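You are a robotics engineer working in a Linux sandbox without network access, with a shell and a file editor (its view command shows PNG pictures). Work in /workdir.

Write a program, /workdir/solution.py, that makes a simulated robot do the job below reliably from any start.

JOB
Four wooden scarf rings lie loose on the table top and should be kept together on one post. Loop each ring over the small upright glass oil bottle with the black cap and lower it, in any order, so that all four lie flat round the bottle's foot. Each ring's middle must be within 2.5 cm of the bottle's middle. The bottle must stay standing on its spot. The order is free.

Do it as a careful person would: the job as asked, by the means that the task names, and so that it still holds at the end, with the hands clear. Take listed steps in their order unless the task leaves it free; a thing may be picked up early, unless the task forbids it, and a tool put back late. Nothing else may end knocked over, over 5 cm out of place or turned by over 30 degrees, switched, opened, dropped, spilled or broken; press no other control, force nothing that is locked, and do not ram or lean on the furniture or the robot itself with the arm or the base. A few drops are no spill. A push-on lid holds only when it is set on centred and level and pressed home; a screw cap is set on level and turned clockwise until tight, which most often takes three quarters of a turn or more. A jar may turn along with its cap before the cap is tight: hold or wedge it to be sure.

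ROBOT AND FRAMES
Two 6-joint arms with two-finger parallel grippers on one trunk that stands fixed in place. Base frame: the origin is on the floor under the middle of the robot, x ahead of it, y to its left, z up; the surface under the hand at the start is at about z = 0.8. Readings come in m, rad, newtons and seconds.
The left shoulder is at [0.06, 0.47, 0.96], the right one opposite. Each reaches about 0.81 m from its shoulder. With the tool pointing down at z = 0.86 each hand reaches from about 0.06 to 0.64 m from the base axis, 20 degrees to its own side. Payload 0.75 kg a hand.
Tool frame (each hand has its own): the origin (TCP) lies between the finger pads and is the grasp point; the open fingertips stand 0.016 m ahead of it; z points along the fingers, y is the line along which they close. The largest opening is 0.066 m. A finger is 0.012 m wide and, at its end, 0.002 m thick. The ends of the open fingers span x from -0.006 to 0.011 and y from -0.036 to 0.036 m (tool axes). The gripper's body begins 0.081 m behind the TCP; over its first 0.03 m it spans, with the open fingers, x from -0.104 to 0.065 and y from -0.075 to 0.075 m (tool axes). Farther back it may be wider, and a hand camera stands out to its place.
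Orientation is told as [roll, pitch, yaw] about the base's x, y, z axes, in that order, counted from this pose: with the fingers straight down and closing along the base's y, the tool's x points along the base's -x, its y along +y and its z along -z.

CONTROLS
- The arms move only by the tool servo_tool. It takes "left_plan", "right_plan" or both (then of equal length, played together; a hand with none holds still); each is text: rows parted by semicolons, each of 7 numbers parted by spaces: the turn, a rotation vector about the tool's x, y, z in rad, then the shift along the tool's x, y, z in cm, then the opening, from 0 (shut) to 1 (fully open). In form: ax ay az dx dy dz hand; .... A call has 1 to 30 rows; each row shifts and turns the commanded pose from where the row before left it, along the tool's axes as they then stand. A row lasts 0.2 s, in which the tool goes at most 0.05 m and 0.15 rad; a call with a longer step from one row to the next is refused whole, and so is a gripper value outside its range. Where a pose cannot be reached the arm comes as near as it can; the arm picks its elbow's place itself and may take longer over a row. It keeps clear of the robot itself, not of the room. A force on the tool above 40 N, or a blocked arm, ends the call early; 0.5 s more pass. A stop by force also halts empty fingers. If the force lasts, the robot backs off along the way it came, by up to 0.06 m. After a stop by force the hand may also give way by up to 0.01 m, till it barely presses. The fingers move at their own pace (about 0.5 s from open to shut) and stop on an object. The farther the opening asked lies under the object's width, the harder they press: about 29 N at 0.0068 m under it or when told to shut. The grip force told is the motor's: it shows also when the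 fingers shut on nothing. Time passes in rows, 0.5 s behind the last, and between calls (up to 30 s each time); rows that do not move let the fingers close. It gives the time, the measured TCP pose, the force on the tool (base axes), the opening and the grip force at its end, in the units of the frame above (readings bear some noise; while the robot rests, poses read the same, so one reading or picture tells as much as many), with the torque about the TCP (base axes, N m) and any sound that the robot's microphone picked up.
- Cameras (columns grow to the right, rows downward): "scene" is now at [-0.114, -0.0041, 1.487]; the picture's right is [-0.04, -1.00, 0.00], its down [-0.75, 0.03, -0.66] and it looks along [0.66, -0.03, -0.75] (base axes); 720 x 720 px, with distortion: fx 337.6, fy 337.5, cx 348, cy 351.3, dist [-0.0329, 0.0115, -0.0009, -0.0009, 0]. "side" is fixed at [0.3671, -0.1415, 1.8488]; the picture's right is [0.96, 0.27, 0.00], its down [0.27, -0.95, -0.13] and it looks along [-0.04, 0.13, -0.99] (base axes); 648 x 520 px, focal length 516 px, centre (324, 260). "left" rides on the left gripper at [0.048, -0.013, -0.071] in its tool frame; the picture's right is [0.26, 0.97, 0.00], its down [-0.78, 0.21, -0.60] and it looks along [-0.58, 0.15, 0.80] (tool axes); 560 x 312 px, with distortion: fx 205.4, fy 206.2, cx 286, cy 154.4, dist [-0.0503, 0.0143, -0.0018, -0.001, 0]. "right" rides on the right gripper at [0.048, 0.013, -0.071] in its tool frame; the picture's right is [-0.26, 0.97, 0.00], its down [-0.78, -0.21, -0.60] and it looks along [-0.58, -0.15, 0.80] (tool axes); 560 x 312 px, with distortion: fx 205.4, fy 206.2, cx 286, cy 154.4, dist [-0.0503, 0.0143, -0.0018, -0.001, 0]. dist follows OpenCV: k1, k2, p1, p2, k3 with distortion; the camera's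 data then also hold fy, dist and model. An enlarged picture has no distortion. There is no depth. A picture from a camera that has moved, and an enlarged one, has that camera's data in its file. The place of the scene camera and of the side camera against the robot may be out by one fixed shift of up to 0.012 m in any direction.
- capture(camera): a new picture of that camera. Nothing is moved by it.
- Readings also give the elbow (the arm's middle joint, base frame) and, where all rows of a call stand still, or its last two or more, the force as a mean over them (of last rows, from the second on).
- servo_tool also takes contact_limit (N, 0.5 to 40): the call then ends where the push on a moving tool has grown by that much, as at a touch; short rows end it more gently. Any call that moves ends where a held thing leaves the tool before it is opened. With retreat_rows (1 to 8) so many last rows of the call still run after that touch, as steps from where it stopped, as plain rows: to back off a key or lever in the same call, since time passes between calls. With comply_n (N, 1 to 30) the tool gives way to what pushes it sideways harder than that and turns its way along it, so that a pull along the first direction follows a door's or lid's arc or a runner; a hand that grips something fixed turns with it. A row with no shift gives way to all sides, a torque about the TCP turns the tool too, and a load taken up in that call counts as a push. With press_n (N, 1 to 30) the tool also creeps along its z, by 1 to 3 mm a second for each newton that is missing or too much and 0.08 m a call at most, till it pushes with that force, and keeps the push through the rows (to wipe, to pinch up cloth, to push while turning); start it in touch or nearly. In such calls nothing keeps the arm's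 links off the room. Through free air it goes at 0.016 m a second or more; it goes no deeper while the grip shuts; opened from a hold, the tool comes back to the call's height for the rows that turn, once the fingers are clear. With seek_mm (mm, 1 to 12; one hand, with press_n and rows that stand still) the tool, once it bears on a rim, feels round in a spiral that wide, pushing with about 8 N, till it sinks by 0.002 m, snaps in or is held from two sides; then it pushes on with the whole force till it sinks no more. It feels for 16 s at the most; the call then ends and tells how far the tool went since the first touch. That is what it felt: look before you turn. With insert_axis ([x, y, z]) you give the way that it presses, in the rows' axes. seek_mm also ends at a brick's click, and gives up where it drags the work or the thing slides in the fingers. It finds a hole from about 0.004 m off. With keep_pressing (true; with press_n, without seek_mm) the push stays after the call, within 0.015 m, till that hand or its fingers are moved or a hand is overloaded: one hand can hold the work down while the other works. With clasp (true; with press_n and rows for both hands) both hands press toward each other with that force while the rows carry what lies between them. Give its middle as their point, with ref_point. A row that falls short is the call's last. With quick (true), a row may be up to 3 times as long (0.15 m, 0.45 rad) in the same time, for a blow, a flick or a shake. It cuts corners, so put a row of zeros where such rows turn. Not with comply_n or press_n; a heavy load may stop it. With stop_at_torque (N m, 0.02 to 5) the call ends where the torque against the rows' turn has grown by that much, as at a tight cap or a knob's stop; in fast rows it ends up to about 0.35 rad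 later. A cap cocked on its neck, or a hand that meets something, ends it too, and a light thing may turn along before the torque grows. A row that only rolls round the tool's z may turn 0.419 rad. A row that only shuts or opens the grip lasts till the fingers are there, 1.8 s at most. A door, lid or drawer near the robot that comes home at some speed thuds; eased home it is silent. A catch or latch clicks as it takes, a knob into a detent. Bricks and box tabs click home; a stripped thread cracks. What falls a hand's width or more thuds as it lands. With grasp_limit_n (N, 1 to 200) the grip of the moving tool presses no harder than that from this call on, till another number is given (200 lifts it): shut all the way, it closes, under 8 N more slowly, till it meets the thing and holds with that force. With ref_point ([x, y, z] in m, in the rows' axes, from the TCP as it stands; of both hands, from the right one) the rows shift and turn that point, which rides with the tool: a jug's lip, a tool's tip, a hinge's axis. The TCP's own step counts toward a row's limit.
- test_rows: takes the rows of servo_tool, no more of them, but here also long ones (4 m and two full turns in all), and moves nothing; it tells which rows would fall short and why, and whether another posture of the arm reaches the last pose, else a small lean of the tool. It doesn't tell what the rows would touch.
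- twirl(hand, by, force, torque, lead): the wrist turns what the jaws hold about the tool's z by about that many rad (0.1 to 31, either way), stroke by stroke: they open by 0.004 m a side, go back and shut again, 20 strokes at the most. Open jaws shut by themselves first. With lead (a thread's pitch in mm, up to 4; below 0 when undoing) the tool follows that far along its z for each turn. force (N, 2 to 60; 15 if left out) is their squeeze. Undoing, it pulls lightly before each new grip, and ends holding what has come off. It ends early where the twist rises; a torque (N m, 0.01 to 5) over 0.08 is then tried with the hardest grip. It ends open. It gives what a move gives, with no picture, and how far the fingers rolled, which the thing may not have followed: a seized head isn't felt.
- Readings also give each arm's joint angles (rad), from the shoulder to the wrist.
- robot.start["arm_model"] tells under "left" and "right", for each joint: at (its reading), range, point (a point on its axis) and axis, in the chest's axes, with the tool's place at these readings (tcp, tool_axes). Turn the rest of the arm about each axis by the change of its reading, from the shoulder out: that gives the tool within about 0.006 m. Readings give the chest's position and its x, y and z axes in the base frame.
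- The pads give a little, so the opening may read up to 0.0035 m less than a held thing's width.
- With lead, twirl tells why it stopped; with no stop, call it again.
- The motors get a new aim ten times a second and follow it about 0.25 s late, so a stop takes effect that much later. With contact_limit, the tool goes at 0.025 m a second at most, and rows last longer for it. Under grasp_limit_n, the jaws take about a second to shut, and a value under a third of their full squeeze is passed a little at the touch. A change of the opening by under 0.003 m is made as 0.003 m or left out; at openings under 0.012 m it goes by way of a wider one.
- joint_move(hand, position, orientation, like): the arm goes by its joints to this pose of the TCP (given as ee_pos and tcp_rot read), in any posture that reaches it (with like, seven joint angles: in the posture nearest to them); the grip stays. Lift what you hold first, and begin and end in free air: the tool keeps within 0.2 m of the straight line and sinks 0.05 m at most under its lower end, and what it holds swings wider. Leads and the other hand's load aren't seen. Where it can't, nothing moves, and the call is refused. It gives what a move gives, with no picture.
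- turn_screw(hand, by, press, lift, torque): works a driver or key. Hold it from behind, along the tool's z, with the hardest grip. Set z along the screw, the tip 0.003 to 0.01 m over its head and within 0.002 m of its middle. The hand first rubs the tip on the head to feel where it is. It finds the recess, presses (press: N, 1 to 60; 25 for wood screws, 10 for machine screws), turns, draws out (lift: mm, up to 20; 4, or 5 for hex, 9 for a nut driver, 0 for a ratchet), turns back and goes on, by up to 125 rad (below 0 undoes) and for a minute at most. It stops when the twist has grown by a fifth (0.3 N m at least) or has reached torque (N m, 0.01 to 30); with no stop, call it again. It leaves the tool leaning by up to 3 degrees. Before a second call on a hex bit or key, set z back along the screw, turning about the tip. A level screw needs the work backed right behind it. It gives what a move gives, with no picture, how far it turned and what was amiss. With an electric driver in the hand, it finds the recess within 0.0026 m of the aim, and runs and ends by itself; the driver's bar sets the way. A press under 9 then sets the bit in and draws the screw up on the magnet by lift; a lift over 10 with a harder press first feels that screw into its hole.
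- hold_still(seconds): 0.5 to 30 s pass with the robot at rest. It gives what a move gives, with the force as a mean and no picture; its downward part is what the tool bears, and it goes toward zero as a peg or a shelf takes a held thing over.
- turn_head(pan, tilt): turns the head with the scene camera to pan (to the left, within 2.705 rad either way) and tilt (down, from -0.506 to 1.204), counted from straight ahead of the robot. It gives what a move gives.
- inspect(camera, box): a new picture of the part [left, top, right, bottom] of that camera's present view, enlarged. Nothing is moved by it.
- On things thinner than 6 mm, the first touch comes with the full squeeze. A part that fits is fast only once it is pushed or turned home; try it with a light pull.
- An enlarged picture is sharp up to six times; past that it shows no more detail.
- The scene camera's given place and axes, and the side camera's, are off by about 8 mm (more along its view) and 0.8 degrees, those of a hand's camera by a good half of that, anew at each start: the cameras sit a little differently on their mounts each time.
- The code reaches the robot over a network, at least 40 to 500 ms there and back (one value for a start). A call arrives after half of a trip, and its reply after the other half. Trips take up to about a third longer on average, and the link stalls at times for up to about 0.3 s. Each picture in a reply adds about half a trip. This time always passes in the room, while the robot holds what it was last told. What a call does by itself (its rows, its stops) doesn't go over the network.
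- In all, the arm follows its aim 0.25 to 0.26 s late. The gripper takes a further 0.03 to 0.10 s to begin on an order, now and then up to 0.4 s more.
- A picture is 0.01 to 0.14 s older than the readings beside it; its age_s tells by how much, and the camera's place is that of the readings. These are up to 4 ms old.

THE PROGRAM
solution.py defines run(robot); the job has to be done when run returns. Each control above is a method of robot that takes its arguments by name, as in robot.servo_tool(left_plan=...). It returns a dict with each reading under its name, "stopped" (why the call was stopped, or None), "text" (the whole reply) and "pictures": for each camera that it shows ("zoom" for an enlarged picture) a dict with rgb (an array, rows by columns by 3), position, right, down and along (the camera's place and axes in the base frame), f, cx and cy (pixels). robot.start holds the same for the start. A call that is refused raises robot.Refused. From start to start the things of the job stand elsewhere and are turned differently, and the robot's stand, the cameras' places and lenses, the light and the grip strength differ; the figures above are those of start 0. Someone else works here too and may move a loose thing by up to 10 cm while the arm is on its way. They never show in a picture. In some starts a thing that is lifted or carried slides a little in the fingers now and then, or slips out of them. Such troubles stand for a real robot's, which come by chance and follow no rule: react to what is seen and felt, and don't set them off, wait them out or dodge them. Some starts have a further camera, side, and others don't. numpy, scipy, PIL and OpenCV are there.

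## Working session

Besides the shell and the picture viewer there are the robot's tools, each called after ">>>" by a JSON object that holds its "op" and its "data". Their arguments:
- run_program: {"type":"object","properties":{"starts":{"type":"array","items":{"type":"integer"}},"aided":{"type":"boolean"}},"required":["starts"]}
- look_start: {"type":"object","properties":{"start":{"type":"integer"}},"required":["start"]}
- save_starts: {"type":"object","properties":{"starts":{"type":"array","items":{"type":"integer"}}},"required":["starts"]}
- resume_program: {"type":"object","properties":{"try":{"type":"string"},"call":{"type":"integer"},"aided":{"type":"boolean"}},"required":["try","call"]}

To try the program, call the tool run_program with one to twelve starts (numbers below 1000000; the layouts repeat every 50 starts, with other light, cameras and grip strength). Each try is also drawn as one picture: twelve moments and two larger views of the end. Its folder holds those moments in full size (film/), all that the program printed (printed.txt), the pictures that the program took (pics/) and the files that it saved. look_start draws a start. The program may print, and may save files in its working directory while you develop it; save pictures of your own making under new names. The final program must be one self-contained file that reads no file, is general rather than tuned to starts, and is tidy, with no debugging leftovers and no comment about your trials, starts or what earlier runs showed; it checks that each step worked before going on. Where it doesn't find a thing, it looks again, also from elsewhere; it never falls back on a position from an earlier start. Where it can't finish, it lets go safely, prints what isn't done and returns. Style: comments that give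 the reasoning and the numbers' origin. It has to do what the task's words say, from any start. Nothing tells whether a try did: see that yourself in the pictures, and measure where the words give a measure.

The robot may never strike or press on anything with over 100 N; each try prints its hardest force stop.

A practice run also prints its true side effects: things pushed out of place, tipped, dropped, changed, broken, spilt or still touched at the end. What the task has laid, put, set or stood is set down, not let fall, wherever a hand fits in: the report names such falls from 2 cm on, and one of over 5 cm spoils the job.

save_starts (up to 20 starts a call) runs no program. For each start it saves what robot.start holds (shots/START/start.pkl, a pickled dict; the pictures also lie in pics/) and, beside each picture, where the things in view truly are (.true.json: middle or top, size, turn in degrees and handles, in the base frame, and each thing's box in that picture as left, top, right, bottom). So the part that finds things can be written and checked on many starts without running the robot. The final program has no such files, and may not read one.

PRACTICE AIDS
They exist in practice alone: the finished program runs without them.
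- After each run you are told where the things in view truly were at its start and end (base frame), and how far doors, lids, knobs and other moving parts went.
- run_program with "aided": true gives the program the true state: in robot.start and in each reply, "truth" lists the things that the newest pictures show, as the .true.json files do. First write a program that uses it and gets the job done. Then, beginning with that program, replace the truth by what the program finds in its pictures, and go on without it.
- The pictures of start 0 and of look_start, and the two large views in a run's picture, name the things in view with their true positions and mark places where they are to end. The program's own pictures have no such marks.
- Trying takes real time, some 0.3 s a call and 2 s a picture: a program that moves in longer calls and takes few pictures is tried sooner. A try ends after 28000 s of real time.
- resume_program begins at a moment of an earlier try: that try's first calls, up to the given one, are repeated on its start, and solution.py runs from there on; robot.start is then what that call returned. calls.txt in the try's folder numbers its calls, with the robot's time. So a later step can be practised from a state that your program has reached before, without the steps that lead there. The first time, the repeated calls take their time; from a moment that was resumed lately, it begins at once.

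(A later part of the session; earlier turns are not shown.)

```bash
cd /workdir; wc -l dev/*.py; cat dev/core.py
```

```text
    38 dev/b1.py
    21 dev/b2.py
    46 dev/b3.py
    14 dev/b4.py
    46 dev/base.py
    15 dev/cent.py
   557 dev/core.py
   520 dev/core_v1.py
    61 dev/dims.py
    65 dev/dims2.py
    61 dev/exp1.py
   184 dev/exp2.py
    19 dev/fitarm.py
    16 dev/fitarm2.py
   344 dev/job.py
   276 dev/job_v1.py
    26 dev/kin.py
    13 dev/mont.py
    65 dev/rec.py
    20 dev/scan.py
    13 dev/showlog.py
     7 dev/stops.py
    11 dev/summ.py
    32 dev/t1.py
    62 dev/t2.py
    25 dev/t3.py
    27 dev/t4.py
    23 dev/t5.py
    37 dev/t6.py
    23 dev/t7.py
     5 dev/truth.py
    14 dev/views.py
    71 dev/vis.py
    14 dev/zs.py
  2771 total
import cv2
import numpy as np
from scipy.spatial.transform import Rotation

UP = np.array([0.0, 0.0, 1.0])
TABLE_Z = 0.8
RING_R = 0.0278
RING_FLAT = RING_R * np.cos(np.pi / 12)
TUBE_R = 0.0035
BOTTLE_R, BOTTLE_H = 0.0164, 0.083
LABEL_Z = (0.0042, 0.0375)
CAP_R, CAP_Z, CAP_ROUNDING = 0.0116, (0.0631, 0.0805), 0.0023
FULL_OPENING = 0.066
TIP = np.array([0.0045, 0.0, 0.0155])
TOOL_DOWN = np.diag([-1.0, 1.0, -1.0])


def unit(v):
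    return v / np.maximum(np.linalg.norm(v, axis=-1, keepdims=True), 1e-12)


def turn(vector):
    return Rotation.from_rotvec(vector).as_matrix()


def turn_vector(matrix):
    return Rotation.from_matrix(matrix).as_rotvec()


def level(v):
    return np.asarray(v) * [1.0, 1.0, 0.0]


def heading(angle):
    return np.array([np.cos(angle), np.sin(angle), 0.0])


def slope(axis):
    return np.arccos(np.clip(abs(axis[2]), 0.0, 1.0))


class View:
    def __init__(self, picture, eye=None, axes=None):
        self.rgb = picture["rgb"].astype(np.float32)
        self.eye = np.array(picture["position"], float) if eye is None else eye
        self.axes = np.c_[picture["right"], picture["down"], picture["along"]] if axes is None else axes
        self.focal = np.array([picture["f"], picture.get("fy", picture["f"])])
        self.centre = np.array([picture["cx"], picture["cy"]]) - 0.5
        self.dist = np.array(picture.get("dist", np.zeros(5)))
        self.hidden = np.zeros(self.rgb.shape[:2], np.uint8)

    def project(self, points):
        local = (np.asarray(points) - self.eye) @ self.axes
        depth = np.maximum(local[..., 2], 1e-3)
        x, y = local[..., 0] / depth, local[..., 1] / depth
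        k1, k2, p1, p2, k3 = self.dist
        r2 = np.minimum(x * x + y * y, 4.0)
        gain = 1 + r2 * (k1 + r2 * (k2 + r2 * k3))
        bent = [x * gain + 2 * p1 * x * y + p2 * (r2 + 2 * x * x),
                y * gain + 2 * p2 * x * y + p1 * (r2 + 2 * y * y)]
        return np.stack(bent, -1) * self.focal + self.centre

    def sample(self, image, points):
        pixels = self.project(points).astype(np.float32)
        return cv2.remap(image, pixels[..., 0], pixels[..., 1], cv2.INTER_LINEAR,
                         borderMode=cv2.BORDER_CONSTANT, borderValue=(np.nan,) * 4)

    def hide(self, points):
        outline = cv2.convexHull(np.clip(self.project(points), -5000, 5000).astype(np.int32))
        cv2.fillConvexPoly(self.hidden, outline, 1)

    def hide_ring(self, centre, axes):
        blob = (TUBE_R + 0.001) * np.array([heading(k * np.pi / 4) for k in range(8)]) @ self.axes.T
        corners = centre + RING_CORNERS @ axes.T
        for a, b in zip(corners, corners[1:]):
            self.hide(np.r_[a + blob, b + blob])

    def masked(self, image):
        return np.where(self.hidden > 0, np.nan, image).astype(np.float32)

    def brightness(self):
        return self.masked(cv2.GaussianBlur(self.rgb.mean(2), (0, 0), 0.8))

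    def warmth(self, around):
        rgb = cv2.GaussianBlur(self.rgb, (0, 0), 0.8)
        angles = np.linspace(0, 2 * np.pi, 60, endpoint=False)
        spots = around + np.array([[r * heading(a) for a in angles] for r in (0.04, 0.06, 0.08, 0.11)])
        red, blue = (self.sample(self.masked(rgb[..., c]), spots).ravel() for c in (0, 2))
        seen = np.isfinite(red)
        if seen.sum() < 20:
            red, blue = rgb[..., 0].ravel(), rgb[..., 2].ravel()
        else:
            red, blue = red[seen], blue[seen]
        lit = red >= 0.8 * np.median(red)
        ratio = np.median(red[lit] / (blue[lit] + 1))
        return self.masked((rgb[..., 0] - ratio * rgb[..., 2]) / (np.median(red[lit]) + 1))

    def box_around(self, points, margin):
        height, width = self.hidden.shape
        around = margin * np.r_[self.axes.T[:2], -self.axes.T[:2]]
        pixels = self.project(np.reshape(points, (-1, 1, 3)) + around).reshape(-1, 2)
        low = np.clip(pixels.min(0), 0, [width - 40, height - 40])
        high = np.clip(pixels.max(0), low + 40, [width, height])
        return [int(v) for v in (*low, *high)]


STEP = 0.00025


def profiles(view, image, points, normals, half_steps):
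    offsets = np.arange(-half_steps, half_steps + 1) * STEP
    return view.sample(image, points[:, None] + normals[:, None] * offsets[:, None])


def rises(profile, span):
    windows = np.lib.stride_tricks.sliding_window_view(profile, span, axis=1).mean(2)
    return windows[:, span + 1:] - windows[:, :-span - 1]


def best_offsets(scores):
    reach = scores.shape[1] // 2
    known = np.isfinite(scores)
    scores = np.where(known, scores, 0.0)
    best = scores.argmax(1)
    rows = np.arange(len(scores))
    before, after = np.maximum(best - 1, 0), np.minimum(best + 1, 2 * reach)
    peak, left, right = scores[rows, best], scores[rows, before], scores[rows, after]
    inside = (np.abs(best - reach) < reach) & known[rows, before] & known[rows, after]
    fine = 0.5 * (right - left) / np.maximum(2 * peak - left - right, 1e-9)
    return (best - reach + fine) * STEP, peak * inside, known[:, reach]


class Fit:
    def __init__(self, origin, axes, doubt, match=0.0, seen=0.0):
        self.origin, self.axes, self.doubt, self.match, self.seen = origin, axes, doubt, match, seen

    def good(self, match, seen):
        return self.match >= match and self.seen >= seen

    def merit(self):
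        return self.match * self.seen


def doubt_of(across, height, tilt, yaw):
    return np.diag(np.square([across, across, height, tilt, tilt, yaw]))


EDGE_NOISE = 0.0007


def fit_pose(measure, guess, reaches):
    origin, axes = guess.origin, guess.axes
    stiffness = EDGE_NOISE ** 2 * np.linalg.inv(guess.doubt)
    for reach in reaches:
        points, normals, offsets, weights, in_view = measure(origin, axes, int(round(reach / STEP)))
        design = np.c_[normals, np.cross(points - origin, normals)]
        drift = np.r_[origin - guess.origin, turn_vector(axes @ guess.axes.T)]
        change = np.zeros(6)
        for _ in range(6):
            misses = offsets - design @ change
            trust = weights / (1 + (4 * misses / reach) ** 2)
            firmness = design.T @ (design * trust[:, None]) + stiffness
            change = np.linalg.solve(firmness, design.T @ (trust * offsets) - stiffness @ drift)
        origin, axes = origin + change[:3], turn(change[3:]) @ axes
    agree = (weights > 0.3) * np.exp(-(misses / 0.0008) ** 2)
    fit = Fit(origin, axes, EDGE_NOISE ** 2 * np.linalg.inv(firmness), agree.sum() / max(in_view.sum(), 1), in_view.mean())
    fit.debug = (points + normals * offsets[:, None], agree, in_view)
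    return fit


RING_CORNERS = RING_R * np.array([heading(k * np.pi / 6) for k in range(13)])
RING_SIDES = np.diff(RING_CORNERS, axis=0)
RING_POINTS = np.concatenate([RING_CORNERS[:-1] + part * RING_SIDES for part in (0.14, 0.38, 0.62, 0.86)])
RING_TANGENTS = np.tile(unit(RING_SIDES), (4, 1))
RING_FLATS = unit(RING_CORNERS[:-1] + 0.5 * RING_SIDES)


def fit_ring(view, warmth, guess, reaches=(0.008, 0.005, 0.003, 0.002, 0.002)):
    half, span = int(round(TUBE_R / STEP)), 7

    def measure(origin, rotation, reach):
        points = origin + RING_POINTS @ rotation.T
        across = unit(np.cross(RING_TANGENTS @ rotation.T, points - view.eye))
        rise = rises(profiles(view, warmth, points, across, reach + half + span), span)
        scores = np.sqrt(np.maximum(rise[:, :-2 * half], 0) * np.maximum(-rise[:, 2 * half:], 0))
        offsets, strength, in_view = best_offsets(scores)
        usual = max(np.percentile(strength[in_view], 75) if in_view.any() else 0.0, 0.1)
        return points, across, offsets, np.clip(1.6 * strength / usual - 0.4, 0, 1), in_view

    return fit_pose(measure, guess, reaches)


def table_grid(centre, half_x, half_y):
    x, y = np.meshgrid(np.arange(-half_x, half_x + 1), np.arange(-half_y, half_y + 1), indexing="ij")
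    return centre + 0.001 * np.dstack([x, y, 0 * x])


def peaks(scores, grid, count, apart):
    scores = np.nan_to_num(scores)
    found = []
    for _ in range(count):
        at = np.unravel_index(scores.argmax(), scores.shape)
        if scores[at] <= 0:
            break
        found.append((grid[at], scores[at]))
        scores[np.linalg.norm(grid - grid[at], axis=2) < apart] = 0
    return found


def find_rings(view, centre, half_x, half_y, count, doubt):
    warmth = view.warmth(centre)
    grid = table_grid(centre, half_x + 40, half_y + 40)
    top_view = np.nan_to_num(view.sample(warmth, grid))
    off_line = np.abs(np.hypot(*np.mgrid[-40:41, -40:41]) - 1000 * RING_FLAT)
    on, beside = off_line < 4, (off_line > 6) & (off_line < 11)
    scores = cv2.filter2D(np.clip(top_view, -0.1, 0.5), -1, np.float32(on / on.sum() - beside / beside.sum()))
    rings = []
    for spot, score in peaks(scores[40:-40, 40:-40], grid[40:-40, 40:-40], count, 0.02):
        if score > 0.03:
            tries = [fit_ring(view, warmth, Fit(spot, turn(UP * yaw), doubt)) for yaw in np.radians([0, 10, 20])]
            rings.append(max(tries, key=Fit.merit))
    return rings


WIDE_REACHES = (0.006, 0.004, 0.003, 0.002, 0.0015, 0.0015)


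def bottle_outline(eye, foot, axes):
    local_eye = (eye - foot) @ axes
    facing, distance = np.arctan2(local_eye[1], local_eye[0]), np.hypot(*local_eye[:2])
    cap_rim, label_rim = (np.arccos(min(radius / max(distance, 1e-6), 0.9)) for radius in (CAP_R, BOTTLE_R))
    edges = []

    def sides(radius, rim, heights, sign):
        for out in (heading(facing + rim), heading(facing - rim)):
            edges.extend((radius * out + height * UP, UP, out, sign, 0.0) for height in heights)

    def arc(radius, height, angles, out, sign, rounding=0.0):
        edges.extend((radius * heading(facing + a) + height * UP, heading(facing + a + np.pi / 2), out, sign, rounding)
                     for a in angles)

    arc(CAP_R - CAP_ROUNDING, CAP_Z[1] - CAP_ROUNDING, np.linspace(cap_rim, 2 * np.pi - cap_rim, 18), UP, 1, CAP_ROUNDING)
    sides(CAP_R, cap_rim, np.linspace(CAP_Z[0] + 0.002, CAP_Z[1] - 0.004, 6), 1)
    arc(CAP_R, CAP_Z[0], np.linspace(-0.9, 0.9, 10) * cap_rim, -UP, 1)
    arc(BOTTLE_R, LABEL_Z[1], np.linspace(-0.85, 0.85, 14) * label_rim, UP, -1)
    sides(BOTTLE_R, label_rim, np.linspace(LABEL_Z[0] + 0.004, LABEL_Z[1] - 0.004, 6), 0)
    arc(BOTTLE_R, LABEL_Z[0], np.linspace(-0.9, 0.9, 8) * label_rim, -UP, -1)
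    points, tangents, outward, signs, roundings = (np.array(column) for column in zip(*edges))
    normals = unit(np.cross(tangents, points - local_eye))
    normals *= np.sign((normals * (outward + 0.1 * unit(level(points)))).sum(1))[:, None]
    return foot + (points + normals * roundings[:, None]) @ axes.T, normals @ axes.T, signs


def fit_bottle(view, image, guess, reaches=(0.003, 0.002, 0.0015, 0.0015)):
    def measure(origin, rotation, reach):
        points, normals, signs = bottle_outline(view.eye, origin, rotation)
        profile = profiles(view, image, points, normals, reach + 3)
        rise = rises(profile / (np.nan_to_num(profile, nan=128).mean(1, keepdims=True) + 8), 3)
        offsets, strength, in_view = best_offsets(np.where(signs[:, None] == 0, np.abs(rise), signs[:, None] * rise))
        return points, normals, offsets, np.clip(strength / 0.2 - 0.2, 0, 1), in_view

    return fit_pose(measure, guess, reaches)


def bottle_image(view, around):
    rings = np.nan_to_num(view.warmth(around)) > 0.25
    rings = cv2.dilate(cv2.morphologyEx(rings.astype(np.uint8), cv2.MORPH_OPEN, np.ones((3, 3))), np.ones((5, 5)))
    return np.where(rings > 0, np.nan, view.brightness()).astype(np.float32)


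def bottle_spots(view, near, half_x, half_y):
    blue = view.masked(np.log(cv2.GaussianBlur(view.rgb[..., 2], (0, 0), 0.8) + 8))
    feet = table_grid(near, half_x, half_y)[::2, ::2]
    front = unit(level(view.eye - feet))
    side = np.cross(UP, front)

    def shades(height, spots):
        return np.array([view.sample(blue, feet + height * UP + a * front + b * side) for a, b in spots])

    def mean(values):
        return np.nansum(values, 0) / np.where(np.isfinite(values).any(0), np.isfinite(values).sum(0), np.nan)

    cap = np.fmax.reduce(shades(0.072, [(0, -0.006), (0, 0.006), (0.006, 0), (-0.006, 0)]))
    beside_cap = np.fmin.reduce(shades(0.072, [(0, -0.019), (0, 0.019), (-0.025, 0)]))
    round_front = BOTTLE_R * np.array([heading(a)[:2] for a in (-0.9, -0.3, 0.3, 0.9)])
    label, glass = mean(shades(0.031, round_front)), mean(shades(0.044, round_front))
    scores = np.sqrt(np.maximum(beside_cap - cap, 0) * np.maximum(label - glass, 0))
    return [foot for foot, _ in peaks(scores, feet, 5, 0.008)]


def find_bottle(view, near, half, doubt):
    image = bottle_image(view, near)
    fits = [fit_bottle(view, image, Fit(foot, np.eye(3), doubt), WIDE_REACHES)
            for foot in [near] + bottle_spots(view, near, half, half)]
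    return max(fits, key=Fit.merit)


def find_top_ring(view, foot):
    rim = np.array([heading(k * np.pi / 8) for k in range(16)])
    view.hide(foot + np.r_[BOTTLE_R * rim + 0.03 * UP, BOTTLE_R * rim + 0.05 * UP, CAP_R * rim + CAP_Z[1] * UP])
    warmth = view.warmth(foot)
    guesses = [Fit(foot + (2 * below + 1) * TUBE_R * UP, turn(UP * yaw), doubt_of(0.004, 0.003, 0.1, 0.2))
               for below in range(4) for yaw in np.radians([0, 10, 20])]
    return max((fit_ring(view, warmth, guess, (0.005, 0.003, 0.002, 0.002)) for guess in guesses), key=Fit.merit)


def finger_outline(opening):
    points, tangents = [], []
    for side in (-1, 1):
        near = np.array([0.0097, side * opening / 2, TIP[2]])
        far = np.array([-0.0006, side * (opening / 2 - 0.0002), TIP[2]])
        back = near + 0.03 * np.array([0.204, side * 0.43, -1])
        face = far + 0.03 * np.array([-0.33, side * 0.084, -1])
        for a, b, parts in ((back, near, np.linspace(0, 0.88, 12)), (near, far, np.linspace(0.25, 0.75, 6)),
                            (far, face, np.linspace(0.1, 1, 12))):
            points += list(a + parts[:, None] * (b - a))
            tangents += [side * unit(b - a)] * len(parts)
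    return np.array(points), np.array(tangents)


def fit_fingers(view, opening):
    image = np.log(view.brightness() + 8)
    outline, tangents = finger_outline(opening)
    outward = unit(np.cross(outline - view.eye, tangents))
    across = np.arange(-0.014, 0.0141, 0.001)
    shifts = np.stack(np.meshgrid(across, across, np.arange(-0.018, 0.0181, 0.003)), -1).reshape(-1, 3) @ view.axes.T
    moved = outline + shifts[:, None]
    contrast = view.sample(image, moved + 0.001 * outward) - view.sample(image, moved - 0.001 * outward)
    shift = shifts[np.clip(np.nan_to_num(contrast), -0.4, 0.4).mean(1).argmax()]
    image = np.exp(image)
    image /= np.median(image)

    def measure(origin, rotation, reach):
        points = origin + (outline - view.eye) @ rotation.T
        normals = unit(np.cross(points - view.eye, tangents @ rotation.T))
        offsets, strength, in_view = best_offsets(rises(profiles(view, image, points, normals, reach + 3), 3))
        return points, normals, offsets, np.clip(strength / 0.1, 0, 1), in_view

    return fit_pose(measure, Fit(view.eye + shift, np.eye(3), doubt_of(0.02, 0.02, 0.02, 0.02)), (0.003, 0.002, 0.001, 0.001))


FINGER_SECTIONS = ((0.000, -0.0015, 0.0105, -0.0008, 0.0012),
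                   (0.042, -0.0160, 0.0200, 0.0020, 0.0195),
                   (0.052, -0.0200, 0.0300, 0.0020, 0.0270),
                   (0.072, -0.0280, 0.0320, 0.0040, 0.0300))


def finger_pieces(opening):
    for side in (-1, 1):
        cuts = [[(x, side * (opening / 2 + y), TIP[2] - back) for x in (x0, x1) for y in (y0, y1)]
                for back, x0, x1, y0, y1 in FINGER_SECTIONS]
        for lower, upper in zip(cuts, cuts[1:]):
            yield np.array(lower + upper)


def rows_between(first, second):
    spin, shift = turn_vector(first[1].T @ second[1]), (second[0] - first[0]) @ first[1]
    count = int(max(np.linalg.norm(spin) / 0.145, np.linalg.norm(shift) / 0.048)) + 1
    return [np.r_[spin, 100 * shift @ turn(spin * k / count)] / count for k in range(count)]


class Arm:
    JOINTS = [0, 1, 3, 4, 5, 6]

    def __init__(self, robot, name):
        self.robot, self.name = robot, name
        start = robot.start
        model = start["arm_model"][name]
        chest, chest_axes = np.array(start["chest position"]), np.array(start["chest axes"])
        self.home_joints = np.array(model["at"])[self.JOINTS]
        self.limits = np.array(model["range"])[self.JOINTS]
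        self.pivots = chest + np.array(model["point"])[self.JOINTS] @ chest_axes
        self.hinges = unit(np.array(model["axis"])[self.JOINTS] @ chest_axes)
        self.home_tcp = chest + np.array(model["tcp"]) @ chest_axes
        self.home_axes = turn(turn_vector((np.array(model["tool_axes"]) @ chest_axes).T))
        self.shoulder = self.pivots[1]
        self.side = np.sign(self.shoulder[1])
        self.skew = np.eye(3)
        self.play = np.zeros(6)
        self.read(start)
        self.asked_opening = FULL_OPENING
        self.lens = start["pictures"][name]
        view = View(self.lens)
        self.given_mount = ((view.eye - self.tcp) @ self.read_axes, self.read_axes.T @ view.axes)
        self.mount, self.calibrated = self.given_mount, False
        self.calibrate(self.lens)

    def read(self, reply):
        self.reply = reply
        self.tcp = np.array(reply[self.name + "_ee_pos"])
        self.read_axes = Rotation.from_euler("xyz", reply[self.name + "_tcp_rot"]).as_matrix() @ TOOL_DOWN
        self.opening = reply[self.name + "_grip_width"]
        self.joints = self.solve(self.tcp, self.read_axes, np.array(reply[self.name + "_joint angles"])[self.JOINTS])[0]

    @property
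    def axes(self):
        return self.skew @ self.read_axes

    @property
    def tip(self):
        return self.tcp + self.axes @ TIP

    def forward(self, joints):
        rotation, shift, pivots, hinges = np.eye(3), np.zeros(3), [], []
        steps = turn(self.hinges * (joints - self.home_joints)[:, None])
        for pivot, hinge, step in zip(self.pivots, self.hinges, steps):
            pivots.append(rotation @ pivot + shift)
            hinges.append(rotation @ hinge)
            shift = shift + rotation @ (pivot - step @ pivot)
            rotation = rotation @ step
        tcp = rotation @ self.home_tcp + shift
        return tcp, rotation @ self.home_axes, np.c_[np.cross(hinges, tcp - np.array(pivots)), hinges].T

    def solve(self, tcp, axes, joints):
        for _ in range(40):
            at, turned, jacobian = self.forward(joints)
            error = np.r_[tcp - at, turn_vector(axes @ turned.T)]
            if np.abs(error).max() < 1e-5:
                return joints, True
            step = np.linalg.solve(jacobian.T @ jacobian + 1e-6 * np.eye(6), jacobian.T @ error)
            joints = np.clip(joints + step * min(1.0, 0.4 / np.abs(step).max()), *self.limits.T)
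        return joints, False

    def posture(self, tip, axes):
        outward = unit(level(tip - self.shoulder))
        waist = np.arctan2(-self.side * outward[1], outward[0])
        inward = level(axes[:, 1]) * -self.side
        roll = np.pi / 2 + self.side * np.arctan2(np.cross(outward, inward)[2], outward @ inward)
        roll = (roll + np.pi) % (2 * np.pi) - np.pi
        return self.solve(tip - axes @ TIP, self.skew.T @ axes, np.array([waist, 0.2, 1.6, 0.0, 1.0, roll]))

    def leaning(self, inward, lean):
        z = inward * np.sin(lean) - UP * np.cos(lean)
        y = -self.side * (inward * np.cos(lean) + UP * np.sin(lean))
        return np.c_[np.cross(y, z), y, z]

    @staticmethod
    def dead_band(joints):
        low = [-0.0022, -0.012 - 0.030 * max(0.0, np.sin(joints[1])), -0.007, 0, -0.003, 0]
        return np.array(low), np.array([0.0022, 0.014, 0.007, 0, 0.003, 0])

    def move(self, tip=None, axes=None, opening=None, pace=0.025, rest=2, far=False, **options):
        tip = self.tip if tip is None else tip
        axes = self.axes if axes is None else axes
        if opening is not None:
            self.asked_opening = opening
        goal_tcp, goal_axes = tip - axes @ TIP, self.skew.T @ axes
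        goal = self.posture(tip, axes)[0] if far else self.solve(goal_tcp, goal_axes, self.joints)[0]
        count = int(np.ceil(max(np.linalg.norm(goal_tcp - self.tcp) / pace,
                                np.linalg.norm(turn_vector(self.read_axes.T @ goal_axes)) / 0.1,
                                np.abs(goal - self.joints).max() / 0.12, 1)))
        start = joints = self.joints
        play = self.play
        commands = [self.forward(joints + play)[:2]]
        for part in np.arange(1, count + 1) / count:
            guess = self.joints + part * (goal - self.joints)
            ahead = self.solve(self.tcp + part * (goal_tcp - self.tcp), self.forward(guess)[1], guess)[0]
            low, high = self.dead_band(ahead)
            change = (ahead - joints) * count
            wanted = np.where(change > 0.0012, high, np.where(change < -0.0012, low, np.clip(play, low, high)))
            if np.abs(wanted - play).max() > 0.01:
                commands.append(self.forward(joints + wanted)[:2])
            joints, play = ahead, wanted
            commands.append(self.forward(joints + play)[:2])
        rows = [row for pair in zip(commands, commands[1:]) for row in rows_between(*pair)]
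        stopped = self.send(rows + [np.zeros(6)] * rest, **options)
        sliding = (self.joints - start) * play > 0.0015 * np.abs(play)
        self.play = np.where(sliding, play, np.clip(joints + play - self.joints, *self.dead_band(self.joints)))
        if stopped:
            self.play = np.zeros(6)
        return stopped

    def send(self, rows, **options):
        hand = self.asked_opening / FULL_OPENING
        lines = [" ".join(f"{v:.5f}" for v in (*row, hand)) for row in rows]
        for first in range(0, len(lines), 30):
            plan = {self.name + "_plan": "; ".join(lines[first:first + 30])}
            self.read(self.robot.servo_tool(**plan, **options))
            if self.reply["stopped"]:
                break
        return self.reply["stopped"]

    def grip(self, opening):
        self.asked_opening = opening
        return self.send([np.zeros(6)] * 3)

    def calibrate(self, picture):
        eye, axes = self.given_mount
        fit = fit_fingers(View(picture, eye, axes), self.opening)
        if fit.good(0.75, 0.9):
            self.mount = (eye + (eye - fit.origin) @ fit.axes, fit.axes.T @ axes)
            self.calibrated = True
        return fit

    def view(self, picture):
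        view = View(picture, self.tcp + self.axes @ self.mount[0], self.axes @ self.mount[1])
        for piece in finger_pieces(self.opening):
            view.hide(self.tcp + piece @ self.axes.T)
        return view

    def look(self):
        return self.view(self.robot.capture(camera=self.name)["pictures"][self.name])

    def zoom(self, points, margin):
        box = self.view(self.lens).box_around(points, margin)
        return self.view(self.robot.inspect(camera=self.name, box=box)["pictures"]["zoom"])

    def trim(self, fit):
        correction = turn(np.cross(fit.axes[:, 2], UP))
        self.skew = correction @ self.skew
        fit.origin = self.tcp + correction @ (fit.origin - self.tcp)
        fit.axes = correction @ fit.axes


class Head:
    def __init__(self, robot):
        self.robot, self.bias, self.whole = robot, np.zeros(3), None

    def view(self, picture):
        return View(picture, np.array(picture["position"]) + self.bias)

    def look(self):
        self.whole = self.view(self.robot.capture(camera="scene")["pictures"]["scene"])
        return self.whole

    def zoom(self, points, margin):
        box = self.whole.box_around(points, margin)
        return self.view(self.robot.inspect(camera="scene", box=box)["pictures"]["zoom"])


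class BottleTrack:
    def __init__(self, arm, axes, fit):
        self.arm, self.axes = arm, axes
        self.take(fit)

    def take(self, fit):
        arm = self.arm
        self.skew = arm.skew = fit.axes.T @ arm.skew
        self.foot, self.doubt, self.seen_from = arm.tcp + (fit.origin - arm.tcp) @ fit.axes, fit.doubt, arm.tcp

    def resume(self):
        self.arm.skew = self.skew
        self.doubt = self.doubt + doubt_of(0.002, 0.002, 0.01, 0.01)

    def update(self, view):
        way = self.arm.tcp - self.seen_from
        carry = np.eye(6)
        carry[:3, 3:] = np.cross(np.eye(3), way)
        wander = 0.0004 + 0.01 * np.linalg.norm(way)
        guess = Fit(self.foot, np.eye(3), carry @ self.doubt @ carry.T + doubt_of(wander, wander, 0.003, 0.003))
        image = bottle_image(view, self.foot)
        fit = fit_bottle(view, image, guess)
        if fit.match < 0.7:
            fit = max(fit, fit_bottle(view, image, guess, WIDE_REACHES), key=Fit.merit)
        if fit.good(0.55, 0.12):
            self.take(fit)
        return fit
```

```bash
cd /workdir; cat dev/job.py; cat dev/rec.py; cat dev/build.sh; cat dev/b3.py
```

```text
RINGS = 4
PICK_LEAN = np.radians(15)
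PLACE_LEANS = (np.radians([24, 28]), np.radians([32]))
PICK_OPENING, RELEASE_OPENING = 0.018, 0.012
CARRY_Z = TABLE_Z + BOTTLE_H + 0.035
AREA = (np.array([0.45, 0.0, TABLE_Z]), 300, 540)
HAND_BOXES = [((-0.104, -0.075, -0.25), (0.075, 0.075, -0.06)), ((-0.028, -0.04, -0.06), (0.032, 0.04, -0.03)),
              ((-0.016, -0.028, -0.03), (0.02, 0.028, -0.005)), ((-0.008, -0.018, -0.005), (0.015, 0.018, TIP[2]))]


class Setback(Exception):
    pass


def at_height(point, z):
    return level(point) + z * UP


def gap(a, b):
    return np.linalg.norm(level(a - b))


def hand_clearance(tip, axes, foot):
    points = (foot + np.outer([0.02, 0.045, 0.07], UP) - tip) @ axes + TIP
    return min(np.linalg.norm(points - np.clip(points, *box), axis=1).min() for box in HAND_BOXES) - BOTTLE_R


def comfort(arm, tip, axes, raised_elbow=0.2):
    margins = []
    for z, elbow in ((TABLE_Z, 0.55), (CARRY_Z, raised_elbow)):
        joints, reached = arm.posture(at_height(tip, z), axes)
        if not reached:
            return -1.0
        margins += [(joints[2] - elbow) / 2, joints[4] - 0.1, *(joints - arm.limits[:, 0]), *(arm.limits[:, 1] - joints)]
    return min(margins)


def plan_pick(arm, centre, directions, foot, others):
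    towards = unit(level(centre - arm.shoulder))
    options = []
    for inward in directions:
        axes, tube = arm.leaning(inward, PICK_LEAN), centre - RING_FLAT * inward
        room = min(hand_clearance(tube + rise * UP, axes, foot) for rise in (0, 0.02, 0.04, 0.06))
        crowding = max(0.0, 0.02 - min(abs(gap(tube, other) - RING_R) for other in others + [foot]))
        ease = comfort(arm, tube, axes) if room > 0.003 else -1.0
        if ease > 0:
            options.append((min(ease, 0.2) + 20 * min(room, 0.035) - 80 * crowding + 0.2 * inward @ towards, inward))
    return max(options, key=lambda option: option[0], default=(None, None))


def plan_place(arms, foot):
    plans = {}
    for leans in PLACE_LEANS:
        for arm in arms:
            towards = unit(level(foot - arm.shoulder))
            for axes in (arm.leaning(towards, lean) for lean in leans):
                if comfort(arm, foot - RING_FLAT * towards, axes, 0.55) > 0:
                    plans.setdefault(arm, axes)
        if plans:
            break
    return plans


def rise(arm):
    if arm.tip[2] < CARRY_Z - 0.012:
        arm.move(at_height(arm.tip, CARRY_Z))


def park(arm):
    rise(arm)
    arm.move(arm.shoulder + [0.32, 0.0, 0.07], arm.leaning(heading(0.0), PICK_LEAN), pace=0.04, far=True)


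def holds(arm):
    return arm.asked_opening == 0 and 0.003 < arm.opening < 0.012


def release(arm):
    arm.grip(RELEASE_OPENING)
    arm.move(arm.tip - 0.03 * arm.axes[:, 2], pace=0.01)
    rise(arm)


class Held:
    def __init__(self, arm, ring):
        self.arm, self.table_z = arm, ring.origin[2] - TUBE_R
        self.note(ring)

    def note(self, ring):
        self.offset, self.turned = (ring.origin - self.arm.tip) @ self.arm.axes, self.arm.axes.T @ ring.axes

    def pose(self):
        return self.arm.tip + self.arm.axes @ self.offset, self.arm.axes @ self.turned

    def tilt(self, axes):
        return slope((axes @ self.turned)[:, 2])

    def move(self, underside, axes, **options):
        centre = underside + (TUBE_R + RING_R * np.sin(self.tilt(axes))) * UP
        stopped = self.arm.move(centre - axes @ self.offset, axes, **options)
        if not holds(self.arm):
            raise Setback("the ring slipped out of the fingers")
        return stopped

    def look(self):
        view = self.arm.look()
        centre, axes = self.pose()
        fit = fit_ring(view, view.warmth(at_height(centre, TABLE_Z)), Fit(centre, axes, doubt_of(0.004, 0.004, 0.1, 0.1)))
        print('  held', self.arm.opening, (self.offset * 1000).round(1), ((fit.origin - centre) @ self.arm.axes * 1000).round(1), np.degrees(turn_vector(axes.T @ fit.axes)).round(1), round(fit.match, 2), round(fit.seen, 2))  # dev
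        self.seen = fit.good(0.6, 0.25)
        if self.seen:
            self.note(fit)
        view.hide_ring(*self.pose())
        return view


class Job:
    def __init__(self, robot):
        self.robot, self.head = robot, Head(robot)
        self.arms = [Arm(robot, name) for name in ("left", "right")]
        self.foot, self.loose = None, []
        self.tracks, self.tracked_at = {}, None
        self.stacked, self.top = 0, None
        self.held = None

    def sweep(self, camera, height_doubt, tilt_doubt):
        whole = camera.look()
        if self.foot is None:
            for spot in bottle_spots(whole, *AREA):
                fit = find_bottle(camera.zoom(spot + 0.04 * UP, 0.08), spot, 30, doubt_of(0.02, height_doubt, tilt_doubt, tilt_doubt))
                print('  scene bottle', fit.origin.round(4), round(fit.match, 2), round(fit.seen, 2))  # dev
                if fit.good(0.5, 0.5):
                    self.foot = fit.origin
                    break
        doubt = doubt_of(0.01, height_doubt, 0.05, 0.2)
        for ring in find_rings(whole, AREA[0] + TUBE_R * UP, *AREA[1:], RINGS + 4, doubt):
            if self.foot is not None and gap(ring.origin, self.foot) < 0.03:
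                continue
            if 0.15 < ring.match < 0.7:
                closer = find_rings(camera.zoom(ring.origin, 0.08), ring.origin, 10, 10, 1, doubt)
                print('  scene ring zoomed', ring.origin.round(4), round(ring.match, 2), [round(r.match, 2) for r in closer])  # dev
                ring = max(closer + [ring], key=Fit.merit)
            if ring.good(0.5, 0.5) and all(gap(ring.origin, other) > 0.015 for other in self.loose):
                print('  scene ring', ring.origin.round(4), round(ring.match, 2), round(ring.seen, 2))  # dev
                self.loose.append(ring.origin)

    def survey(self):
        self.foot, self.loose = None, []

        def enough():
            return self.foot is not None and (self.loose or self.stacked == RINGS)

        for pan in (0.0, 0.4, -0.4):
            self.robot.turn_head(pan=pan, tilt=0.85)
            self.sweep(self.head, 0.001, 0.01)
            if enough():
                return
        for arm in self.arms:
            arm.move(np.array([0.3, 0.15 * arm.side, 1.08]), arm.leaning(heading(-0.6 * arm.side), 0.4), pace=0.04, far=True)
            self.sweep(arm, 0.005, 0.04)
            park(arm)
            if enough():
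                return

    def view_point(self, arm, foot, axes, back, aside, height):
        tip = foot - (RING_FLAT + back) * unit(level(axes[:, 2])) + aside * axes[:, 0]
        arm.move(at_height(tip, TABLE_Z + height), axes, pace=0.04, far=True)

    def examine(self, arm):
        track = self.tracks[arm]
        self.view_point(arm, track.foot, track.axes, 0.05, -0.01, 0.125)
        view = arm.zoom(track.foot + np.outer([0.0, BOTTLE_H - 0.02], UP), 0.045)
        skew = arm.skew
        fit = track.update(view)
        print('  examine', track.foot.round(4), round(fit.match, 2), round(fit.seen, 2), np.degrees(turn_vector(arm.skew @ skew.T)).round(1))  # dev
        if not fit.good(0.6, 0.4):
            del self.tracks[arm]
            return False
        top = find_top_ring(view, fit.origin)
        print('  top', ((top.origin - fit.origin) * 1000).round(1), np.degrees(slope(top.axes[:, 2])).round(1), round(top.match, 2), round(top.seen, 2))  # dev
        return True

    def locate(self, arm, axes):
        skew = arm.skew
        for back, aside in ((0.10, 0.005), (0.12, -0.035), (0.12, 0.045)):
            arm.skew = skew
            self.view_point(arm, self.foot, axes, back, aside, 0.18)
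            view = arm.zoom(self.foot + 0.04 * UP, 0.11)
            fit = find_bottle(view, self.foot, 70, doubt_of(0.02, 0.01, 0.03, 0.06))
            print('  found', fit.origin.round(4), round(fit.match, 2), round(fit.seen, 2), np.degrees(turn_vector(fit.axes)).round(1))  # dev
            if fit.good(0.5, 0.5):
                self.tracks[arm] = BottleTrack(arm, axes, fit)
                if self.examine(arm):
                    return
        arm.skew = skew

    def locate_all(self):
        self.tracks = {}
        for arm, axes in plan_place(self.arms, self.foot).items():
            self.locate(arm, axes)
            park(arm)
            if arm in self.tracks:
                shift = level(self.tracks[arm].foot - self.foot) / len(self.tracks)
                self.head.bias = self.head.bias + shift
                self.foot, self.loose = self.foot + shift, [ring + shift for ring in self.loose]
        self.tracked_at = self.foot

    def pick(self, arm, centre, inward):
        others = [ring for ring in self.loose if ring is not centre]
        arm.move(at_height(centre - RING_FLAT * inward, CARRY_Z), arm.leaning(inward, PICK_LEAN), PICK_OPENING,
                 pace=0.04, far=True)
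        rings = [r for r in find_rings(arm.look(), centre, 45, 45, 2, doubt_of(0.02, 0.02, 0.08, 0.2)) if r.good(0.6, 0.4)]
        if not rings:
            raise Setback("the ring is not where it was seen")
        ring = min(rings, key=lambda r: gap(r.origin, centre))
        inward = plan_pick(arm, ring.origin, unit(level(RING_FLATS @ ring.axes.T)), self.foot, others)[1]
        if inward is None:
            raise Setback("the ring cannot be reached from here")
        for height in (0.06, 0.025, 0.009, 0.009, 0.009, None):
            flats = RING_FLATS @ ring.axes.T
            flat = flats[(flats @ inward).argmax()]
            inward = unit(level(flat))
            axes, tube = arm.leaning(inward, PICK_LEAN), ring.origin - RING_FLAT * flat
            off = (tube - arm.tip) @ axes
            print('  ring', ring.origin.round(4), round(ring.match, 2), round(ring.seen, 2), (off * 1000).round(1))  # dev
            if off[2] < 0.014 and np.hypot(*off[:2]) < 0.003:
                break
            if height is None:
                raise Setback("the fingers do not come to rest over the ring")
            arm.move(tube - axes[:, 2] * min(height, 0.025) + UP * max(height - 0.025, 0), axes, pace=0.02)
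            view = arm.look()
            ring = fit_ring(view, view.warmth(ring.origin), Fit(ring.origin, ring.axes, doubt_of(0.01, 0.01, 0.05, 0.2)))
            if not ring.good(0.6, 0.3):
                raise Setback("the ring was moved")
            if slope(ring.axes[:, 2]) < np.radians(8):
                arm.trim(ring)
        arm.move(tube, axes, pace=0.004)
        print('  touch0', ((arm.tip - tube) @ axes * 1000).round(1), arm.reply[arm.name + '_wrist_force'], arm.reply['clock'])  # dev
        arm.send([np.zeros(6)] * 5, press_n=2)
        print('  touch1', ((arm.tip - tube) @ axes * 1000).round(1), arm.reply[arm.name + '_wrist_force'], arm.reply['clock'], arm.reply['text'][:0])  # dev
        arm.grip(0.0)
        print('  touch2', ((arm.tip - tube) @ axes * 1000).round(1), arm.reply[arm.name + '_wrist_force'], arm.opening)  # dev
        self.held = Held(arm, ring)
        self.held.move(at_height(ring.origin, CARRY_Z), axes)
        self.held.look()

    def place(self, arm):
        held, track = self.held, self.tracks[arm]
        axes = track.axes
        track.resume()
        stack = 2 * TUBE_R * self.stacked
        short = 0.0015 * unit(level(axes[:, 2]))
        held.move(at_height(track.foot, CARRY_Z), axes, pace=0.03, far=True)
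        for height in (None, 0.091, 0.061, max(0.035, stack + 0.02), stack + 0.009):
            for _ in range(4):
                if height and held.move(track.foot - short + height * UP, axes, pace=0.012):
                    raise Setback("the hand met something above the stack")
                fit = track.update(held.look())
                off = held.pose()[0] - track.foot + short
                print('  bottle', track.foot.round(4), round(fit.match, 2), round(fit.seen, 2), 'ring off', (off * 1000).round(1))  # dev
                if fit.match < 0.55 and fit.seen > 0.25:
                    del self.tracks[arm]
                    raise Setback("the bottle is not where it was seen")
                if held.tilt(axes) > np.radians(22):
                    raise Setback("the ring hangs askew in the fingers")
                if not height or gap(off, 0) < 0.0035:
                    break
            else:
                raise Setback("the ring does not come to rest in line with the bottle")
        held.move(track.foot - short + stack * UP, axes, pace=0.005)
        print('  release at', ((held.pose()[0] - track.foot) * 1000).round(1), ((arm.tip - track.foot) * 1000).round(1))  # dev
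        release(arm)
        self.stacked += 1
        self.examine(arm)

    def set_down(self, arm):
        held = self.held
        options = []
        for spot in (np.array([x, y, TABLE_Z]) for x in (0.31, 0.36, 0.41) for y in np.arange(-0.2, 0.21, 0.05)):
            inward = unit(level(spot - arm.shoulder))
            axes, tube = arm.leaning(inward, PICK_LEAN), spot - RING_FLAT * inward
            if comfort(arm, tube, axes) > 0:
                room = min([0.11, gap(spot, self.foot) - 0.02, hand_clearance(tube, axes, self.foot) + 0.07]
                           + [gap(spot, ring) for ring in self.loose])
                options.append((room - 0.1 * abs(spot[1]), spot, axes))
        _, spot, axes = max(options, key=lambda option: option[0])
        rise(arm)
        held.move(at_height(spot, CARRY_Z), axes, pace=0.03, far=True)
        for height, pace in ((0.025, 0.025), (0.01, 0.006), (0.0, 0.004)):
            held.move(at_height(spot, held.table_z + height), axes, pace=pace)
        release(arm)

    def choose(self):
        options = []
        for arm in self.arms:
            for ring in self.loose:
                others = [other for other in self.loose if other is not ring]
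                merit, inward = plan_pick(arm, ring, RING_FLATS, self.foot, others)
                if inward is not None:
                    options.append((merit - gap(ring, arm.shoulder) - (arm not in self.tracks), arm, ring, inward))
        return max(options, key=lambda option: option[0])[1:] if options else None

    def work(self):
        for arm in self.arms:
            arm.asked_opening = PICK_OPENING
            park(arm)
        unsure = True
        for _ in range(16):
            self.survey()
            if self.foot is None:
                return "the bottle is not to be seen standing"
            if not self.loose:
                return None if self.stacked == RINGS else "no more rings"
            self.stacked = max(RINGS - len(self.loose), 0)
            if unsure or gap(self.foot, self.tracked_at) > 0.01:
                self.locate_all()
            count = len(self.tracks)
            if not count:
                continue
            choice = self.choose()
            if choice is None:
                return "no hand reaches the rings that are left"
            arm, ring, inward = choice
            print(' == ring', ring.round(3), arm.name, arm in self.tracks)  # dev
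            try:
                self.pick(arm, ring, inward)
                if arm in self.tracks:
                    self.place(arm)
            except Setback as setback:
                print("Setback:", setback)
            try:
                if holds(arm):
                    self.set_down(arm)
            except Setback as setback:
                print("Setback:", setback)
            unsure = len(self.tracks) < count
            park(arm)
        return "too many rounds"


def run(robot):
    print(Job(robot).work())


# ---- development only: recorder ----
import pickle as _pickle, traceback as _tb
_LOG = []
_ARMS = {}


class _Recorder:
    def __init__(self, robot):
        self._r = robot
        self.start = robot.start
        self.Refused = robot.Refused

    def __getattr__(self, name):
        f = getattr(self._r, name)

        def call(**kw):
            r = f(**kw)
            _LOG.append(dict(kind='call', name=name, kw=kw, r=r))
            return r
        return call


_view0 = Arm.view
def _view(self, picture):
    v = _view0(self, picture)
    if picture is not self.lens:
        _LOG.append(dict(kind='view', h=self.name, pic=picture, eye=v.eye, axes=v.axes, tcp=self.tcp, tool=self.axes,
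                         read_axes=self.read_axes, opening=self.opening, mount=self.mount, hidden=v.hidden, clock=self.reply['clock']))
    return v
Arm.view = _view

_move0 = Arm.move
def _move(self, tip=None, axes=None, *a, **kw):
    t = self.tip if tip is None else np.array(tip)
    R = self.axes if axes is None else axes
    s = _move0(self, tip, axes, *a, **kw)
    print(f"   {self.reply['clock']:6.1f} {self.name} to {t.round(4)} err {((self.tip - t) * 1000).round(1)} "
          f"{np.degrees(turn_vector(self.axes @ R.T)).round(1)} q {self.joints.round(2)} F {self.reply[self.name + '_wrist_force']} w {self.opening} {(s or '')[:90]}")
    return s
Arm.move = _move

_run0 = run
def run(robot):
    np.set_printoptions(suppress=True, linewidth=200)
    import builtins, io
    _out = io.StringIO(); _p = builtins.print
    def quiet(*a, **k):
        _p(*a, **k, file=_out)
        if str(a[0])[:1] != ' ':
            _p(*a, **k)
    globals()['print'] = quiet
    try:
        _run0(_Recorder(robot))
    except Exception:
        _tb.print_exc()
        print(_tb.format_exc())
    try:
        r = robot.capture(camera='scene')
        print('TILTS', [t['tilt'] for t in r.get('truth') or [] if 'ring' in t['name']])
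    except Exception:
        print(_tb.format_exc())
    _pickle.dump(dict(start=robot.start, log=_LOG), open('log.pkl', 'wb'))
    open('full.txt', 'w').write(_out.getvalue())
cd /workdir && cat dev/core.py dev/job.py dev/rec.py > solution.py && python3 -c "import ast;ast.parse(open('solution.py').read())"
import pickle,sys
import numpy as np
exec(open('dev/core.py').read())
np.set_printoptions(suppress=True,linewidth=200)
cases=pickle.load(open('dev/topcases.pkl','rb'))
def fit_top(view,warmth,guess,reaches,cut):
    span=5
    def measure(origin,rotation,reach):
        points=origin+RING_POINTS@rotation.T
        across=unit(np.cross(RING_TANGENTS@rotation.T,points-view.eye))
        points,across=np.r_[points,points],np.r_[across,-across]
        keep=across[:,2]>cut
        points,across=(points+TUBE_R*across)[keep],across[keep]
        offsets,strength,in_view=best_offsets(-rises(profiles(view,warmth,points,across,reach+span),span))
        usual=max(np.percentile(strength[in_view],75) if in_view.any() else 0.0,0.1)
        return points,across,offsets,np.clip(1.6*strength/usual-0.4,0,1),in_view
    return fit_pose(measure,guess,reaches)
def run(mode,cut,show=False):
    out=[];ims=[]
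    for c in cases:
        view=View(c['pic'],c['eye'],c['axes']); view.hidden=c['hidden'].copy(); foot=c['foot']
        rim=np.array([heading(k*np.pi/8) for k in range(16)])
        view.hide(foot+np.r_[BOTTLE_R*rim+0.042*UP,BOTTLE_R*rim+0.05*UP,CAP_R*rim+CAP_Z[1]*UP])
        warmth=view.warmth(foot)
        if mode=='chroma':
            b=view.brightness(); warmth=(warmth*np.nanmedian(b)/(b+15)).astype(np.float32)
        guesses=[Fit(foot+(2*k+1)*TUBE_R*UP,turn(UP*yaw),doubt_of(0.004,0.004,0.1,0.2)) for k in range(4) for yaw in np.radians([0,15])]
        f=max((fit_top(view,warmth,g,(0.005,0.003,0.002,0.0015),cut) for g in guesses),key=Fit.merit)
        o=(f.origin-foot)*1000
        out.append((c['n'],o[2]-(7*c['n']-3.5),np.degrees(slope(f.axes[:,2])),f.match,f.seen))
        if show and c['n'] and (abs(out[-1][1])>3 or out[-1][2]>6):
            im=c['pic']['rgb'][...,::-1].copy()
            for p,a,iv in zip(view.project(f.debug[0]),*f.debug[1:]):
                if iv: cv2.circle(im,tuple(p.astype(int)),2,(0,255,0) if a>0.5 else (0,0,255),-1)
            cv2.polylines(im,[view.project(f.origin+RING_CORNERS@f.axes.T).astype(np.int32)],1,(255,0,0))
            cv2.putText(im,c['name']+str(np.round(out[-1],1)),(3,18),0,0.55,(0,255,255),1); ims.append(cv2.resize(im,(420,280)))
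    out=np.array(out)
    print(mode,cut,'n=0 match max',out[out[:,0]==0,3].max().round(2))
    for n in range(1,5):
        m=out[out[:,0]==n]; print('  ',n,len(m),'dz',m[:,1].mean().round(1),m[:,1].std().round(1),m[:,1].min().round(1),m[:,1].max().round(1),'tilt',np.percentile(m[:,2],[50,90,100]).round(1),'match',np.percentile(m[:,3],[0,50]).round(2))
    if ims:
        ims=ims[:9]
        while len(ims)%3: ims.append(ims[0]*0)
        cv2.imwrite('dev/m1.png',np.vstack([np.hstack(ims[k:k+3]) for k in range(0,len(ims),3)]))
if __name__=='__main__':
    run('warm',0.0); run('warm',-0.15); run('chroma',-0.15); run('chroma',0.0,True)
```

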